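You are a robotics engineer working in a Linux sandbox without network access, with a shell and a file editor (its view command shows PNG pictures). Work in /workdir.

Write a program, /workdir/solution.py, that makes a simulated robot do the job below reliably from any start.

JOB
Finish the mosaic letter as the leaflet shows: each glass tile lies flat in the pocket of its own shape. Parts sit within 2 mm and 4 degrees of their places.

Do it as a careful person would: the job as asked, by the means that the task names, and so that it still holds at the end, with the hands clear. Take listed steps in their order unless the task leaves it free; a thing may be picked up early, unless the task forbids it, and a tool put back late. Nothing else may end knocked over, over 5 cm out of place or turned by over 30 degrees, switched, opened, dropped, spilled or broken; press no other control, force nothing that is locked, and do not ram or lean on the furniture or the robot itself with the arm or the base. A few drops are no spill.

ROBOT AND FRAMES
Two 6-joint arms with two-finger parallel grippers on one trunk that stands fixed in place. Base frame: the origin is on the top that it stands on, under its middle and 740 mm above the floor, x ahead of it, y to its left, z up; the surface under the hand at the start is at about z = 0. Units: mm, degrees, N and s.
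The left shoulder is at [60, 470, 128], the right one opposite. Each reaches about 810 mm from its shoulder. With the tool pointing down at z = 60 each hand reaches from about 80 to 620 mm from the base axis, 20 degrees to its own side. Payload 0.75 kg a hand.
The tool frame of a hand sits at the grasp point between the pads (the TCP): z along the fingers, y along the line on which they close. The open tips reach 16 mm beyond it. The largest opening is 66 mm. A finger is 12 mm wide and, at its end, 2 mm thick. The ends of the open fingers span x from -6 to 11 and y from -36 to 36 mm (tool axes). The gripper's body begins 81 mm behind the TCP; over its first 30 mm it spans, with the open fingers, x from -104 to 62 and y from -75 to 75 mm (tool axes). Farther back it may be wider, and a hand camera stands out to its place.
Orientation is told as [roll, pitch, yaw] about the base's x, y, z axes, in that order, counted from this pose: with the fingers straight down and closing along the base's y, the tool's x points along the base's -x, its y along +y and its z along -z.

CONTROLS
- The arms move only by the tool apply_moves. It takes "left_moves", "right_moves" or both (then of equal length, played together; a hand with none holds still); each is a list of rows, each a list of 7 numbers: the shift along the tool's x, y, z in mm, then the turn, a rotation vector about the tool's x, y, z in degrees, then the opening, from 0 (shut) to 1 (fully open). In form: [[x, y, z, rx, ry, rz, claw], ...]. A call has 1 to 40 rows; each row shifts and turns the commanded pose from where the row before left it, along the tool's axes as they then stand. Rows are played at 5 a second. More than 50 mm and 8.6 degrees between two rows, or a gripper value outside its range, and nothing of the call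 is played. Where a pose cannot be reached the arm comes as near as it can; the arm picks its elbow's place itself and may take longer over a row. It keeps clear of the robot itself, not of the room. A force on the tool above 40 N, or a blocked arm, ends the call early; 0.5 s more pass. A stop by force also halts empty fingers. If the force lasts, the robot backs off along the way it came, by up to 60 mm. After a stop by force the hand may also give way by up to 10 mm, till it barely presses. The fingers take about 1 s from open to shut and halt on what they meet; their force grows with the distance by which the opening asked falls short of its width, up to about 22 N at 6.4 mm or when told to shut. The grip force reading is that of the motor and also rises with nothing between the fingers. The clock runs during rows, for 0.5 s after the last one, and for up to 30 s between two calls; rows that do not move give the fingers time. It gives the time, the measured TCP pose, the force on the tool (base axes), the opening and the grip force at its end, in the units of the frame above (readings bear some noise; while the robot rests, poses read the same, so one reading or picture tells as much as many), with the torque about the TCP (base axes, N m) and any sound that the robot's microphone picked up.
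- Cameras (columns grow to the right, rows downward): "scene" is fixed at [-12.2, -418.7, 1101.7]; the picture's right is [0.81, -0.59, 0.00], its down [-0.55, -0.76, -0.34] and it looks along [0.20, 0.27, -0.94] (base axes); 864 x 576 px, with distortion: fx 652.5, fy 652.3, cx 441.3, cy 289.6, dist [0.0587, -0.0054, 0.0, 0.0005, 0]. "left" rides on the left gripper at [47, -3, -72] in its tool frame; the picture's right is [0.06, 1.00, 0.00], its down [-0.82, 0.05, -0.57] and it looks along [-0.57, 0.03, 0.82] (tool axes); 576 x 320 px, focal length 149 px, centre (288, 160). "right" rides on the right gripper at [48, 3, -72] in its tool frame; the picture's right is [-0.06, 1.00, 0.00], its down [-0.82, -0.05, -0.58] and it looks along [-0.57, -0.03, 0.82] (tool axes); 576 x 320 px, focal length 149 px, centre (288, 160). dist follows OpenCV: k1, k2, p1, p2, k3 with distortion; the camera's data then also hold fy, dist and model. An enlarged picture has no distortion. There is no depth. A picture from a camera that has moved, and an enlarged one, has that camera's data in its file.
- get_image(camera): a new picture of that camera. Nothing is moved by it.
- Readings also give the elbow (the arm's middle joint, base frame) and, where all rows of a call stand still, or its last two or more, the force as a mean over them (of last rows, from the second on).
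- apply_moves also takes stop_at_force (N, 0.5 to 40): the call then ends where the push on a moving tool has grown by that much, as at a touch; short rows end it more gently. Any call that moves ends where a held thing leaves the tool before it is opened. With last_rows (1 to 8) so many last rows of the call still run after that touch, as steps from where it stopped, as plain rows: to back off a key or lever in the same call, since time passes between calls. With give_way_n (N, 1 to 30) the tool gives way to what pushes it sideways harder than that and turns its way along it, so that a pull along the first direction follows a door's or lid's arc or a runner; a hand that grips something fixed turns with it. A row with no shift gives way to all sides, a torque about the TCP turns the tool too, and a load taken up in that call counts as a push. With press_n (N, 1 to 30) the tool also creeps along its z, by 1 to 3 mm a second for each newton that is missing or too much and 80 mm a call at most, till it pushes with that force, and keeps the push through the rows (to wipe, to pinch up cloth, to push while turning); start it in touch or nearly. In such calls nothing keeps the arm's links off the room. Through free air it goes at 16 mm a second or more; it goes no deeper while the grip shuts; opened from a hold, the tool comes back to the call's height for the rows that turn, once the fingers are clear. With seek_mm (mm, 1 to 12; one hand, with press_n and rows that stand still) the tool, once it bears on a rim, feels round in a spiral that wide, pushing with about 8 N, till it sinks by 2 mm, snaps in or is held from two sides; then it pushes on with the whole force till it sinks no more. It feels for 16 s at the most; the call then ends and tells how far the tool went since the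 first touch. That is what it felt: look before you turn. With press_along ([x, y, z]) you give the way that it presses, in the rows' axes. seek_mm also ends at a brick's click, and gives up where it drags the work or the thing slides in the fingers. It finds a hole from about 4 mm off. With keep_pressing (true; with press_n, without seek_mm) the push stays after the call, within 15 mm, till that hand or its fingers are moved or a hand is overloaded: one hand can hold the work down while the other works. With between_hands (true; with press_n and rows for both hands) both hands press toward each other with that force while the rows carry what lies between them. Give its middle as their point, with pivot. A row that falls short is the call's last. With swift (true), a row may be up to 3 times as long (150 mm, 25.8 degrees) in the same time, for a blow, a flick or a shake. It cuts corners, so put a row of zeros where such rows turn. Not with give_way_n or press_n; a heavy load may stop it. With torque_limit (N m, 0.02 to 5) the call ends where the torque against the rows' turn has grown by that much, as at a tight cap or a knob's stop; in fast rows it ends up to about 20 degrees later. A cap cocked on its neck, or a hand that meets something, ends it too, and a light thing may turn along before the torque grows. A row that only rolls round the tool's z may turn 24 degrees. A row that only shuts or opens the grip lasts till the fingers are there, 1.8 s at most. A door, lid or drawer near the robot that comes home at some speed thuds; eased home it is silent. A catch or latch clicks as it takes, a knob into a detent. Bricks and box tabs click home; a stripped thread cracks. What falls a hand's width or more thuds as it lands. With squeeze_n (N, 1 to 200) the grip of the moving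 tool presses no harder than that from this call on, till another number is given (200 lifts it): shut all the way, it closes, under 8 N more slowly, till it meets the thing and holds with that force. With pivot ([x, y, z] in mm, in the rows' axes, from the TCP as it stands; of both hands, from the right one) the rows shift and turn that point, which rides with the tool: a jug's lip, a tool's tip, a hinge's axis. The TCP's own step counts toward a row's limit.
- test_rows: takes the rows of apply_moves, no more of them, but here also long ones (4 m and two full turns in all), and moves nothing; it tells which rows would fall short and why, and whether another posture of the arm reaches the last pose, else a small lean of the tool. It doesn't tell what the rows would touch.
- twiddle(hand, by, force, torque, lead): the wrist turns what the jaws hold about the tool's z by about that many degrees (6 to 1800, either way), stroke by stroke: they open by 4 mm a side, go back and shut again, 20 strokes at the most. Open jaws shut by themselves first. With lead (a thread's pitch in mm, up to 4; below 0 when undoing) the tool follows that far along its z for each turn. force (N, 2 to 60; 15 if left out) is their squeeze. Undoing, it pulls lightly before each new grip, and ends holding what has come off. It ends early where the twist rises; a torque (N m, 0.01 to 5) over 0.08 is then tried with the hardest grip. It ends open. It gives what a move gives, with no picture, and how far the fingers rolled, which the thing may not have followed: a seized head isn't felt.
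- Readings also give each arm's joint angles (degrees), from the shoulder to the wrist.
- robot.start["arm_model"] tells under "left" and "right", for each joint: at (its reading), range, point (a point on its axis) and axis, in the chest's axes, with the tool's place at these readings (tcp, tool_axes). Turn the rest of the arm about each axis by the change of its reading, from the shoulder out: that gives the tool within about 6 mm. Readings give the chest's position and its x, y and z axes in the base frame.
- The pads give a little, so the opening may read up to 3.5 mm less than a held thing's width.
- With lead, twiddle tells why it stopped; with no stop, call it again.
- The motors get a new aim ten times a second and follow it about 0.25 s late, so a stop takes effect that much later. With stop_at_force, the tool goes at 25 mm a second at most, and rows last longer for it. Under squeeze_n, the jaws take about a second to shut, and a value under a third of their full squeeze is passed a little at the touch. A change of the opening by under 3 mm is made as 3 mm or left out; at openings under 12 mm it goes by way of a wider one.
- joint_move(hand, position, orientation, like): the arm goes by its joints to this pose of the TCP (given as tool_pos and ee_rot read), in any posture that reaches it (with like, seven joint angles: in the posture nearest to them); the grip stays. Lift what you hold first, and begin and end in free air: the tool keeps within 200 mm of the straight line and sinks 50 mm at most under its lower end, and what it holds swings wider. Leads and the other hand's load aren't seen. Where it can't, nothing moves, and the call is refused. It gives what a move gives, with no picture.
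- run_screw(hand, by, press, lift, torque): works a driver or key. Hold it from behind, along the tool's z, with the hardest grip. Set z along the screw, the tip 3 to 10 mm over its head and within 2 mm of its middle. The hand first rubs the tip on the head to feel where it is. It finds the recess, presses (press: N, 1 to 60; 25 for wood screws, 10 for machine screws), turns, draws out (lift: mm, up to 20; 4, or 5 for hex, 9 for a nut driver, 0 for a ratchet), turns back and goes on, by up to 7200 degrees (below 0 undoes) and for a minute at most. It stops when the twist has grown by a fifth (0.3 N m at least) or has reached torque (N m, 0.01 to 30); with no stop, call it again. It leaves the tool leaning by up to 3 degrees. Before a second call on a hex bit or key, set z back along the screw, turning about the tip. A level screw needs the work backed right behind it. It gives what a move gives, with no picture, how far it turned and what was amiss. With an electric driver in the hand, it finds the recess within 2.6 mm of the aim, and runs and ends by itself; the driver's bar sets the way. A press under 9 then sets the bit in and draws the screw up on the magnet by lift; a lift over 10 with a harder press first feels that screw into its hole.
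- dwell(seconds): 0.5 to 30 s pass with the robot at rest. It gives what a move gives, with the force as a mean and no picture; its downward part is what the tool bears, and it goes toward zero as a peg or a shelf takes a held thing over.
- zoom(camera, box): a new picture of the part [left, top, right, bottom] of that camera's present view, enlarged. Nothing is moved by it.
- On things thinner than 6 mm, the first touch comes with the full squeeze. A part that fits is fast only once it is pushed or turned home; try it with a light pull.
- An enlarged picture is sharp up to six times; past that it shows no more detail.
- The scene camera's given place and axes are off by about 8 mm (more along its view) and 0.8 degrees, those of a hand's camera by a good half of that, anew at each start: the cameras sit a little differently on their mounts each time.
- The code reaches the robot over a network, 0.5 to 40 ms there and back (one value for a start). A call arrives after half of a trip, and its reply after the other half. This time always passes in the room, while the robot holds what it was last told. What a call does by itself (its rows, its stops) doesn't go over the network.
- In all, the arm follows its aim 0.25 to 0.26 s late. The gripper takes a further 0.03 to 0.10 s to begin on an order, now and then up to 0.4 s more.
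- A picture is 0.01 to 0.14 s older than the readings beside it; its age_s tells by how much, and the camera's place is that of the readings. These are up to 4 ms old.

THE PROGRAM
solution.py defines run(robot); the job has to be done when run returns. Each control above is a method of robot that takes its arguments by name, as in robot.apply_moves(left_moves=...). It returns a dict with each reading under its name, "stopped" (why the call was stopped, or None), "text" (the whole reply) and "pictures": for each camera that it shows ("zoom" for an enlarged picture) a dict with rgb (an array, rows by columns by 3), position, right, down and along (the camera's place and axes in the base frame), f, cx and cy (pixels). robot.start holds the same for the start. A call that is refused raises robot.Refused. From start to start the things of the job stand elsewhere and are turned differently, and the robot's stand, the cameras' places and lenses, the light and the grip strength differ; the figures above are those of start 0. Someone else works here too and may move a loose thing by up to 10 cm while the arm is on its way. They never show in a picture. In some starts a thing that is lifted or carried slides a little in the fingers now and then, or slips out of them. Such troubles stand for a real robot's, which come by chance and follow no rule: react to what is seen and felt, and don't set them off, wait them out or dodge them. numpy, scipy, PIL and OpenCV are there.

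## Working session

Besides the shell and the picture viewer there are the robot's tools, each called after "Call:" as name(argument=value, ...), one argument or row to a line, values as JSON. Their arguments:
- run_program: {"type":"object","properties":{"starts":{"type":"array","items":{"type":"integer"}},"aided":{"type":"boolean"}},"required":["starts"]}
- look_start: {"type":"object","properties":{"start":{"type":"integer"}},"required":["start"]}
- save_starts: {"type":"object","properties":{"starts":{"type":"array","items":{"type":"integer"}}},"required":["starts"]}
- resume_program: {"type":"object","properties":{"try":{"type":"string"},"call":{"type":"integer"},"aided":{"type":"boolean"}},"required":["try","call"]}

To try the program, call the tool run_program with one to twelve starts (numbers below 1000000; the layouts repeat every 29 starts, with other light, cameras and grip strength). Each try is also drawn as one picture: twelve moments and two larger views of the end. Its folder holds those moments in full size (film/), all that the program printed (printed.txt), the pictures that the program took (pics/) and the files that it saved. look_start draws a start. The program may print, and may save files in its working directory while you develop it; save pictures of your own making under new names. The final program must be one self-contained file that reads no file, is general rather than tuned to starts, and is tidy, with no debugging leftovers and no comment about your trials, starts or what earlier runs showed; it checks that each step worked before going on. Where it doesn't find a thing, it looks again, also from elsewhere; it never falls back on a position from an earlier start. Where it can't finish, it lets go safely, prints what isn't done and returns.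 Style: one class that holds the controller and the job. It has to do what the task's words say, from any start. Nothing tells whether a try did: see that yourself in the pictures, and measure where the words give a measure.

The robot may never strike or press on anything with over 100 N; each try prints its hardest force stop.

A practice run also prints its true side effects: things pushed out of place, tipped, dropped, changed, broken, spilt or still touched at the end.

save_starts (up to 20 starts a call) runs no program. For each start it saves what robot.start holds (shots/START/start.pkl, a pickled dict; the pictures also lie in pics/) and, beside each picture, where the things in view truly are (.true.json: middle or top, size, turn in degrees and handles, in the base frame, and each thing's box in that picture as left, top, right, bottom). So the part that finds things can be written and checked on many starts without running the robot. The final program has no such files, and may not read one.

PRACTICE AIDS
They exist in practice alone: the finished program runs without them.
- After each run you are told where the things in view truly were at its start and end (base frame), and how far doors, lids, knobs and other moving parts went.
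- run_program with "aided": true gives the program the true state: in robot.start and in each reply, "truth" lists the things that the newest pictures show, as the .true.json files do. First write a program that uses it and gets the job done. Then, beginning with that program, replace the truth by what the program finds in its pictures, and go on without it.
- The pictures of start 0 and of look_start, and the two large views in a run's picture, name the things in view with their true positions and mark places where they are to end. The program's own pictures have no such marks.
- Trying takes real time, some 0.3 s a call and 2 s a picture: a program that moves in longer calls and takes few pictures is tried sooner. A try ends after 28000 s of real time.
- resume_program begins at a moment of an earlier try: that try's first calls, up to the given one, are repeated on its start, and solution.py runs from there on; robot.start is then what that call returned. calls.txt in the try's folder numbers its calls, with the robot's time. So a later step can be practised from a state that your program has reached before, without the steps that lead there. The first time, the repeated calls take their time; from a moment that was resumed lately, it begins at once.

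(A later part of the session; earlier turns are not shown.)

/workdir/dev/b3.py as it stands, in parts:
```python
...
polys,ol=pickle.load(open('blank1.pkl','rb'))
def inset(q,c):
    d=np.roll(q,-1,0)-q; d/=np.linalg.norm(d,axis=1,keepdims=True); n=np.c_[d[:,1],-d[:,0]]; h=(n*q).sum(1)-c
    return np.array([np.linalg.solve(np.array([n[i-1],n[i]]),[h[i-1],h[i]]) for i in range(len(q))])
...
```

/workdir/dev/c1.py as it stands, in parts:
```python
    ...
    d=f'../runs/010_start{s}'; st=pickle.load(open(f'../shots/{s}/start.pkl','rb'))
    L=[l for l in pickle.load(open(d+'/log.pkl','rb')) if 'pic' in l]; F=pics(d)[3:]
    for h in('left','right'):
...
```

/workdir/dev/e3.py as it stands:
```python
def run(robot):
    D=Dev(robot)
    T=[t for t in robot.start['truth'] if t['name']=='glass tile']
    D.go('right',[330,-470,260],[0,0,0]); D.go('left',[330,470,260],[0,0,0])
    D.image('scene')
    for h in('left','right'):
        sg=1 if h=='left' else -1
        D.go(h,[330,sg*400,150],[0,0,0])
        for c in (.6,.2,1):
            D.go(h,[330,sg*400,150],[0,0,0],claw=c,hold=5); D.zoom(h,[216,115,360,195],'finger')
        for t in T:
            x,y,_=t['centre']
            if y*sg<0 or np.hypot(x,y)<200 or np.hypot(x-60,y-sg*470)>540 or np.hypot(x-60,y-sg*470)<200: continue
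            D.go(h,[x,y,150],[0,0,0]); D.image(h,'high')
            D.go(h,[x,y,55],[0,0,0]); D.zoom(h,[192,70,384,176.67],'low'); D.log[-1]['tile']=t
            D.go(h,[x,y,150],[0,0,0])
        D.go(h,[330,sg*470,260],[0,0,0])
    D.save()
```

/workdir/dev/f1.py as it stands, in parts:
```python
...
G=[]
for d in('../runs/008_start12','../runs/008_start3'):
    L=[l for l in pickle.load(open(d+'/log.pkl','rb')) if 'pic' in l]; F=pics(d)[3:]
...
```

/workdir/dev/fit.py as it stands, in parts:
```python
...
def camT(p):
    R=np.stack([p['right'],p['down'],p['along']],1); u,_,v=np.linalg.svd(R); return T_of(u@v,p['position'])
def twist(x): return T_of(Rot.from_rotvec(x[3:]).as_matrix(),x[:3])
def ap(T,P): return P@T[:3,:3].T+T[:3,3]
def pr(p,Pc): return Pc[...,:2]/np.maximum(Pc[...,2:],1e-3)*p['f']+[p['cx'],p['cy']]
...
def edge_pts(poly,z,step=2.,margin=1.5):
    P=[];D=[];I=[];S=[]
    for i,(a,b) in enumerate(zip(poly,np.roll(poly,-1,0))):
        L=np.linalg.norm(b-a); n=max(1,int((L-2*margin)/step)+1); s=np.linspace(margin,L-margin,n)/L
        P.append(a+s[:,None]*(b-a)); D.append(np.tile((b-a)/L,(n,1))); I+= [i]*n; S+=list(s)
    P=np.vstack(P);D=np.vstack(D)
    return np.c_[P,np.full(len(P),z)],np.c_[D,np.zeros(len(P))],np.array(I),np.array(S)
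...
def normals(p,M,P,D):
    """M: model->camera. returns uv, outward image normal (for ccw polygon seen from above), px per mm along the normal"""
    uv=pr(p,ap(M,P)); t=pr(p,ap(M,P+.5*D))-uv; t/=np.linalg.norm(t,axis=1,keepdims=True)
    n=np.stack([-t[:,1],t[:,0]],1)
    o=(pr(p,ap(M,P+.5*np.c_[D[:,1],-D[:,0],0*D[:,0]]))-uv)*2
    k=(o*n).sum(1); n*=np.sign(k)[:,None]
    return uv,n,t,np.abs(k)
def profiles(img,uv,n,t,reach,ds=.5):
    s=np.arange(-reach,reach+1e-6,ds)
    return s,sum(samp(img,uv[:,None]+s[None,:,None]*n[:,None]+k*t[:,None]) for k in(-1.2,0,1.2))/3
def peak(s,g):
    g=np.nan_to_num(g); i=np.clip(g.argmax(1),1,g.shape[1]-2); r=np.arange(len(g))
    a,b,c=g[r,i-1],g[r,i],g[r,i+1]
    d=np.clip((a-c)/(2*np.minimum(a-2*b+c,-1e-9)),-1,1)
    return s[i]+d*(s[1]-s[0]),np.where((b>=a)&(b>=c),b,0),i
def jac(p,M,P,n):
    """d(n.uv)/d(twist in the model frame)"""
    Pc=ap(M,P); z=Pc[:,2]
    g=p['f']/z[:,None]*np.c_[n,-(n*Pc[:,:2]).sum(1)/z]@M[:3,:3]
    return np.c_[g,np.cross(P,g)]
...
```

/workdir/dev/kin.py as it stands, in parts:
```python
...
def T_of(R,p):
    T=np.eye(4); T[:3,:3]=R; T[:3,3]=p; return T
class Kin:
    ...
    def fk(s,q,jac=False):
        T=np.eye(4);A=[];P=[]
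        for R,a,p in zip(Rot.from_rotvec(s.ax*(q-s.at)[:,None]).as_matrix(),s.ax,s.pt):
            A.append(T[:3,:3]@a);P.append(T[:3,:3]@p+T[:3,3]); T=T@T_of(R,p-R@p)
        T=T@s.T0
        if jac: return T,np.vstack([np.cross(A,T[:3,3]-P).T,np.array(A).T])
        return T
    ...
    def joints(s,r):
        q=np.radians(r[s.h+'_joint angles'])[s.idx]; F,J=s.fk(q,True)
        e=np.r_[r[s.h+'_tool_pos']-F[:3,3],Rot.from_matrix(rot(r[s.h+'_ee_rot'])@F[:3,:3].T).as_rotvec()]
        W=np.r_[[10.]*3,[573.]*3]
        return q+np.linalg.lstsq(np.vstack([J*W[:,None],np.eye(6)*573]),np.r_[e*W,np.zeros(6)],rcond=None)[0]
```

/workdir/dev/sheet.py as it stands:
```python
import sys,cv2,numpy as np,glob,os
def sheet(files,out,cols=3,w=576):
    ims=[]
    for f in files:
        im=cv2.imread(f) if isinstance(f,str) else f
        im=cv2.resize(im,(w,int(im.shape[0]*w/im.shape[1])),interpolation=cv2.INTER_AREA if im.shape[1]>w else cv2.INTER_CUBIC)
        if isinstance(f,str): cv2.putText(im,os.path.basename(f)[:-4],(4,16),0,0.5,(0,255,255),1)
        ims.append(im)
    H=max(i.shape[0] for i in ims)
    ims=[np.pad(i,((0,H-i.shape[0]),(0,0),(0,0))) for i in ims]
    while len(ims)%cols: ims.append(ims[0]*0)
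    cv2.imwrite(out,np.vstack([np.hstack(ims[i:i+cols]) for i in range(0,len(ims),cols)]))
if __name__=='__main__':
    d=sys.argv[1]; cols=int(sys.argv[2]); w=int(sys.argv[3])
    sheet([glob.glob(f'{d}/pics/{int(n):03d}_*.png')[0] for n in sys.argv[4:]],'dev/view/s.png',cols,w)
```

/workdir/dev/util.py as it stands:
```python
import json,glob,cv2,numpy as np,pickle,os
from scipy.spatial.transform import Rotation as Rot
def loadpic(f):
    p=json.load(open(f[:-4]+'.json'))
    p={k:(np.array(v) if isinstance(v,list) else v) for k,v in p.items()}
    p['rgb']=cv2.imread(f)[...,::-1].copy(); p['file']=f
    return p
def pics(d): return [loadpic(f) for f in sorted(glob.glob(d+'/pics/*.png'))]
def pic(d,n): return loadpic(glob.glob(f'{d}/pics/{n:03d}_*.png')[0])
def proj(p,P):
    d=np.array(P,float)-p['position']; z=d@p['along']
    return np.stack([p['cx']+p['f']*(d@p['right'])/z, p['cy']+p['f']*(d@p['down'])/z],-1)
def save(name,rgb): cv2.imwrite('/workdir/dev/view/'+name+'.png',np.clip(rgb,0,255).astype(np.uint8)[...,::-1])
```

```bash
cd /workdir/dev; cat > c2.py <<'EOF'
from fit import *
from kin import *
from scipy.optimize import least_squares
np.set_printoptions(suppress=True,linewidth=150)
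def log6(T): return np.r_[T[:3,3],Rot.from_matrix(T[:3,:3]).as_rotvec(degrees=True)]
d=np.pi/180
for s,h,rows in pickle.load(open('cal.pkl','rb')):
    K=Kin(pickle.load(open(f'../shots/{s}/start.pkl','rb')),h)
    def model(x,q):
        T,J=K.fk(q,True); lever=-J[2]/500
        return twist(np.r_[x[18:21],x[21:24]*d])@K.fk(q+d*(x[:6]+x[12:18]*lever))@twist(np.r_[x[6:9],x[9:12]*d])
    for name,sig in[('off+tool',[3]*6+[5]*3+[2]*3+[1e-3]*12),('+sag',[3]*6+[5]*3+[2]*3+[2]*6+[1e-3]*6),('+base',[3]*6+[5]*3+[2]*3+[2]*6+[5]*3+[1]*3)]:
        def res(x): return np.concatenate([log6(np.linalg.inv(model(x,q))@T)/([.5]*3+[.15]*3)*min(1,200/dist)**2 for q,T,n,dist in rows]+[x/sig])
        o=least_squares(res,np.zeros(24),loss='soft_l1'); E=np.array([log6(np.linalg.inv(model(o.x,q))@T) for q,T,n,dist in rows])
        print(s,h,name,'rms',np.sqrt((E**2).mean(0)).round(2))
        if name!='+base': print('      ',o.x[:6].round(1),o.x[6:12].round(1),o.x[12:18].round(1))
EOF
python3 c2.py| sed 's/  */ /g'
```

```text
12 left off+tool rms [0.84 1.02 0.83 0.12 0.12 0.05]
 [-0.3 -0.3 -0. 1.8 -0.7 1.8] [ 4. 0.8 -0.7 0.1 0.2 -0.7] [ 0. 0. -0. 0. -0. -0.]
12 left +sag rms [0.85 1.01 0.77 0.13 0.13 0.06]
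 [-0.3 -0.6 0.4 1.8 -0.5 1.8] [ 4. 0.8 0.2 0.1 0.2 -0.7] [ 0. 0.3 -0.9 0. -0.4 -0. ]
12 left +base rms [0.13 0.1 0.36 0.04 0.04 0.03]
12 right off+tool rms [2.45 1.94 2.06 0.12 0.11 0.1 ]
 [-1.2 -1.4 1.3 5.3 -1.6 -0. ] [ 4.7 -0.3 -0.3 -0.5 -0. -0. ] [-0. 0. 0. 0. -0. 0.]
12 right +sag rms [2.51 1.93 1.45 0.19 0.14 0.09]
 [-1.3 -2.3 0.9 5.3 -1.1 -0. ] [ 4.7 -0.2 2.4 -0.5 0. -0. ] [ 0. 0.9 0.2 0.1 -0. 0. ]
12 right +base rms [0.4 0.26 0.34 0.1 0.1 0.08]
19 left off+tool rms [1.19 2.35 1.01 0.13 0.08 0.05]
 [ 2. 0.8 -0.2 -4. -1.1 -0.9] [ 3.1 0.7 -2.9 0. 0.4 0.4] [ 0. -0. -0. 0. -0. 0.]
19 left +sag rms [1.18 2.36 0.97 0.13 0.08 0.05]
 [ 1.9 1. -0.3 -4. -1.2 -0.9] [ 3.1 0.7 -3.3 0. 0.4 0.4] [ 0. -0.1 0.1 0. -0.6 -0. ]
19 left +base rms [0.32 0.21 0.24 0.07 0.09 0.04]
19 right off+tool rms [0.74 1.19 0.76 0.11 0.06 0.03]
 [ 1.3 0.6 -0.3 -3.1 -0.7 0.2] [ 3.4 1.2 -1.8 0.1 -0. 0.1] [ 0. -0. -0. -0. -0. 0.]
19 right +sag rms [0.73 1.2 0.71 0.13 0.07 0.03]
 [ 1.3 0.8 -0.2 -3.1 -0.7 0.2] [ 3.4 1.1 -2.1 0.1 -0. 0.1] [-0. -0.1 -0. -0.1 -0.2 0. ]
19 right +base rms [0.32 0.21 0.28 0.06 0.04 0.05]
27 left off+tool rms [0.5 1.29 0.42 0.07 0.12 0.07]
 [-0.7 0.1 -0.2 0.4 1.5 1. ] [ 3.2 -0.5 0.3 0.2 -0.1 -0.4] [-0. -0. 0. 0. 0. -0.]
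27 left +sag rms [0.5 1.28 0.32 0.07 0.12 0.07]
 [-0.7 0.2 -0.5 0.4 1.4 1. ] [ 3.2 -0.5 -0.2 0.2 -0.1 -0.4] [-0. -0.2 0.5 0. 0.1 -0. ]
27 left +base rms [0.21 0.24 0.3 0.07 0.11 0.06]
27 right off+tool rms [0.99 0.5 0.76 0.12 0.17 0.11]
 [ 0.2 0.2 -0.3 -0.1 0.4 0.3] [3.1 0.2 0.1 0.2 0.1 0.1] [-0. 0. 0. 0. -0. -0.]
27 right +sag rms [0.98 0.49 0.75 0.12 0.17 0.11]
 [ 0.2 0.1 -0.5 -0.1 0.4 0.3] [3.1 0.2 0.2 0.2 0.1 0.1] [ 0. 0.1 0.4 0. -0.2 -0. ]
27 right +base rms [0.92 0.34 0.63 0.09 0.16 0.12]
```

```bash
cd /workdir/dev; cat > t1.py <<'EOF'
from fit import *
from kin import *
from b3 import inset,polys
from sheet import sheet
from scipy.optimize import least_squares
np.set_printoptions(suppress=True,linewidth=150)
def log6(T): return np.r_[T[:3,3],Rot.from_matrix(T[:3,:3]).as_rotvec(degrees=True)]
d=np.pi/180
MT={'left':np.array([0,-2.5,2.4,-.54*d,.02*d,.76*d]),'right':np.array([4.1,5.2,.1,.05*d,-.02*d,.22*d])}
st=pickle.load(open('../shots/12/start.pkl','rb')); models={}
for s,h,rows in pickle.load(open('cal.pkl','rb')):
    K=Kin(pickle.load(open(f'../shots/{s}/start.pkl','rb')),h)
    def model(x,q,K=K): return twist(np.r_[x[12:15],x[15:18]*d])@K.fk(q+d*x[:6])@twist(np.r_[x[6:9],x[9:12]*d])
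    sig=[3]*6+[5]*3+[1]*3+[5]*3+[1]*3
    o=least_squares(lambda x:np.concatenate([log6(np.linalg.inv(model(x,q))@T)/([.5]*3+[.15]*3)*min(1,200/dist)**2 for q,T,n,dist in rows]+[x/sig]),np.zeros(18),loss='soft_l1')
    print(s,h,o.x.round(1))
    if s==12: models[h]=(K,model,o.x)
def sil(k,M,c=.7,b=.4,top=False):
    q=inset(polys[k],c); q=q-(q.max(0)+q.min(0))/2
    P,D,I,_=edge_pts(q,0,1.5,2); o=np.c_[D[:,1],-D[:,0],0*I]; cam=np.linalg.inv(M)[:3,3]
    facing=((cam-P)*o).sum(1)>0; P[:,2]=np.where(facing,b,13-b)
    return P,D,I,facing
def tile_measure(p,M,P,D,reach,k):
    uv,n,t,kk=normals(p,M,P,D); s,pf=profiles(p['img'],uv,n,t,reach+2)
    g=pf[:,2:]-pf[:,:-2]; y=g.mean(2); c=g-y[...,None]
    G=np.sqrt((c**2).sum(2)+(y*(1.5 if k in(3,7) else .4))**2); sc=s[1:-1]
    off,stg,_=peak(sc,G*np.exp(-.5*(sc/reach)**2)); return uv,n,off,stg>3,kk
def tile_fit(p,M,k,prior,reaches=(10,6,4,3,2),**kw):
    X=np.zeros(6);Pr=np.diag(1/np.square(prior))
    for reach in reaches:
        P,D,I,fc=sil(k,M,**kw); uv,n,off,ok,kk=tile_measure(p,M,P,D,reach,k); J=jac(p,M,P,n)[ok];R=off[ok];x=np.zeros(6)
        for it in range(6):
            w=1/(1+((R-J@x)/max(.4,reach/(2+2*it)))**2); x=np.linalg.solve(J.T@(J*w[:,None])+Pr,J.T@(w*R)-Pr@X)
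        X+=x; M=M@twist(x)
    e=(R-J@x)/kk[ok]
    return M,X,[(int(fc[I==i][0]),round(float(np.median(e[I[ok]==i])),2)) for i in range(I.max()+1)],(np.abs(e)<.25).sum()/len(P)
dd='../runs/008_start12'; L=[l for l in pickle.load(open(dd+'/log.pkl','rb')) if 'pic' in l]; F=pics(dd)[3:]
tr=[t for t in json.load(open('../shots/12/pics/000_scene.true.json'))['things'] if t['name']=='glass tile']; ims=[]
for l,p in zip(L,F):
    if l['tag']!='low': continue
    h=l['cam']; K,model,x=models[h]; q=K.joints(l); t=l['tile']; k=[u['centre'] for u in tr].index(t['centre']); p['img']=p['rgb'].astype(np.float32)
    M0=np.linalg.inv(camT(p))@K.fk(q); W=T_of(Rot.from_euler('z',t['yaw']+90,degrees=True).as_matrix(),[*t['centre'][:2],0])
    M=M0@twist(MT[h])@np.linalg.inv(model(x,q))@W
    for prior in([5,5,5,.001,.001,.1],[5,5,5,.1,.1,.1]):
        M1,X,e,fr=tile_fit(p,M,k,prior); print(h,k,X[:3].round(2),(X[3:]/d).round(1),e,round(fr,2))
    u=pr(p,ap(M1,np.array([[0,0,6.]])))[0]; S=4; o=np.round(u-[80,80]).astype(int); im=cv2.resize(p['rgb'][max(o[1],0):o[1]+170,o[0]:o[0]+170],None,fx=S,fy=S,interpolation=cv2.INTER_CUBIC); o[1]=max(o[1],0)
    for a in (pr(p,ap(M1,sil(k,M1)[0]))-o)*S: cv2.circle(im,tuple(int(z) for z in a),1,(255,0,255),-1)
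    ims.append(im[...,::-1].copy())
sheet([ims[i] for i in(0,2,4,6)],'view/s.png',2,600)
EOF
python3 t1.py| sed 's/  */ /g'
```

```text
12 left [-0.2 -0.2 -0.5 1.4 -0.5 2.1 4. 1. -0.5 0.1 0.2 -0.2 -1.2 -0.6 0.5 -0. 0.4 0.4]
12 right [-0.9 -0. -0.8 5.1 -0.6 -0. 4.4 -0. -0.6 -0.4 0. -0. -0.8 -3.9 0.1 0.3 0.1 -0.5]
19 left [ 1.4 0.3 -0.1 -3.6 -0.9 -1.9 3.1 1.2 0.9 0.1 0.4 0.2 -1.6 -3.6 -1.8 0.3 -0.3 0.2]
19 right [ 0.9 0.3 -0.1 -2.8 -0.6 -0.2 3.4 0.8 0.6 0.1 -0. -0. -0.9 2.2 -0.7 -0.2 -0.2 -0.1]
27 left [-0.6 -0.1 0.1 0.6 1.3 1.7 3.3 -0.7 -0. 0.2 -0.1 -0.2 1.4 1.5 -0.3 0.1 -0.1 -0.3]
27 right [ 0.1 0.3 -0.4 0. 0.5 0.3 3.1 0.2 0.4 0.2 0.1 0. 0. -0.5 -0.7 -0.1 -0.2 -0. ]
left 3 [-0.29 -0.72 -1.26] [ 0. 0. -0.1] [(1, -0.02), (0, 0.0), (0, -0.02), (0, 0.09), (1, 0.01)] 1.0
left 3 [-0.27 -0.57 -1.29] [ 1. -0.3 -0.2] [(1, -0.02), (0, 0.01), (0, -0.02), (0, 0.02), (1, 0.02)] 1.0
left 8 [-0.99 0.46 -1.13] [ 0. -0. 0.6] [(1, 0.03), (1, -0.02), (1, -0.05), (0, 0.01), (0, -0.01)] 0.99
left 8 [-0.82 0.46 -0.55] [-2.4 -1.8 1.2] [(1, 0.03), (1, -0.02), (1, -0.02), (0, 0.01), (0, -0.01)] 1.0
left 9 [-0.39 0.1 -1.11] [ 0. -0. 0.2] [(1, -0.02), (0, 0.07), (0, 0.0), (0, -0.05), (0, 0.05)] 1.0
left 9 [-0.18 0.11 -0.97] [ 0.1 -2.3 0.4] [(1, -0.01), (0, 0.04), (0, -0.01), (0, -0.02), (0, 0.01)] 1.0
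left 10 [-0.43 -0.19 -1.38] [-0. 0. 0.2] [(0, 0.01), (0, -0.0), (1, -0.0), (1, 0.03), (0, -0.01)] 1.0
left 10 [-0.46 -0.21 -1.29] [-0.7 0.4 0.3] [(0, 0.0), (1, -0.01), (1, -0.01), (1, 0.05), (0, -0.01)] 1.0
right 0 [ 0.41 0.78 -2.26] [-0. 0. 0.] [(0, -0.03), (0, 0.02), (1, -0.03), (1, 0.04)] 0.96
right 0 [ 0.51 0.7 -2.24] [0.3 1.7 0.8] [(0, -0.05), (0, 0.02), (1, -0.03), (1, 0.05)] 0.94
right 2 [-0.01 -1.53 -1.77] [-0. 0. -0.3] [(0, -0.06), (0, -0.0), (1, 0.0), (0, -0.02), (0, 0.09)] 1.0
right 2 [-0.32 -1.53 -1.61] [-0.2 1.6 -0.3] [(0, -0.03), (0, -0.02), (1, 0.01), (0, -0.03), (0, 0.12)] 1.0
right 4 [-0.49 -0.5 -0.72] [-0. 0. 0.] [(1, 0.02), (1, -0.04), (0, 0.02), (0, -0.02), (0, 0.02)] 1.0
right 4 [-0.53 -0.57 -0.69] [-0.3 0.3 0.1] [(1, 0.01), (1, -0.02), (0, 0.01), (0, -0.02), (0, 0.01)] 1.0
right 6 [ 1.08 -0.57 -1.3 ] [-0. -0. -0.] [(0, 0.07), (0, -0.05), (0, 0.01), (1, -0.0), (0, 0.01)] 1.0
right 6 [ 1.12 -0.71 -1.4 ] [-0.8 -0.2 -0.1] [(0, 0.04), (0, -0.06), (0, 0.01), (1, -0.01), (0, 0.01)] 1.0
right 7 [-1.29 1.63 -0.85] [ 0. 0. -0.5] [(1, -0.06), (0, 0.13), (0, -0.06), (1, 0.01)] 0.99
right 7 [-1.3 1.67 -0.89] [ 1.2 0.7 -0.3] [(1, -0.04), (0, 0.19), (0, -0.04), (1, 0.01)] 1.0
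```

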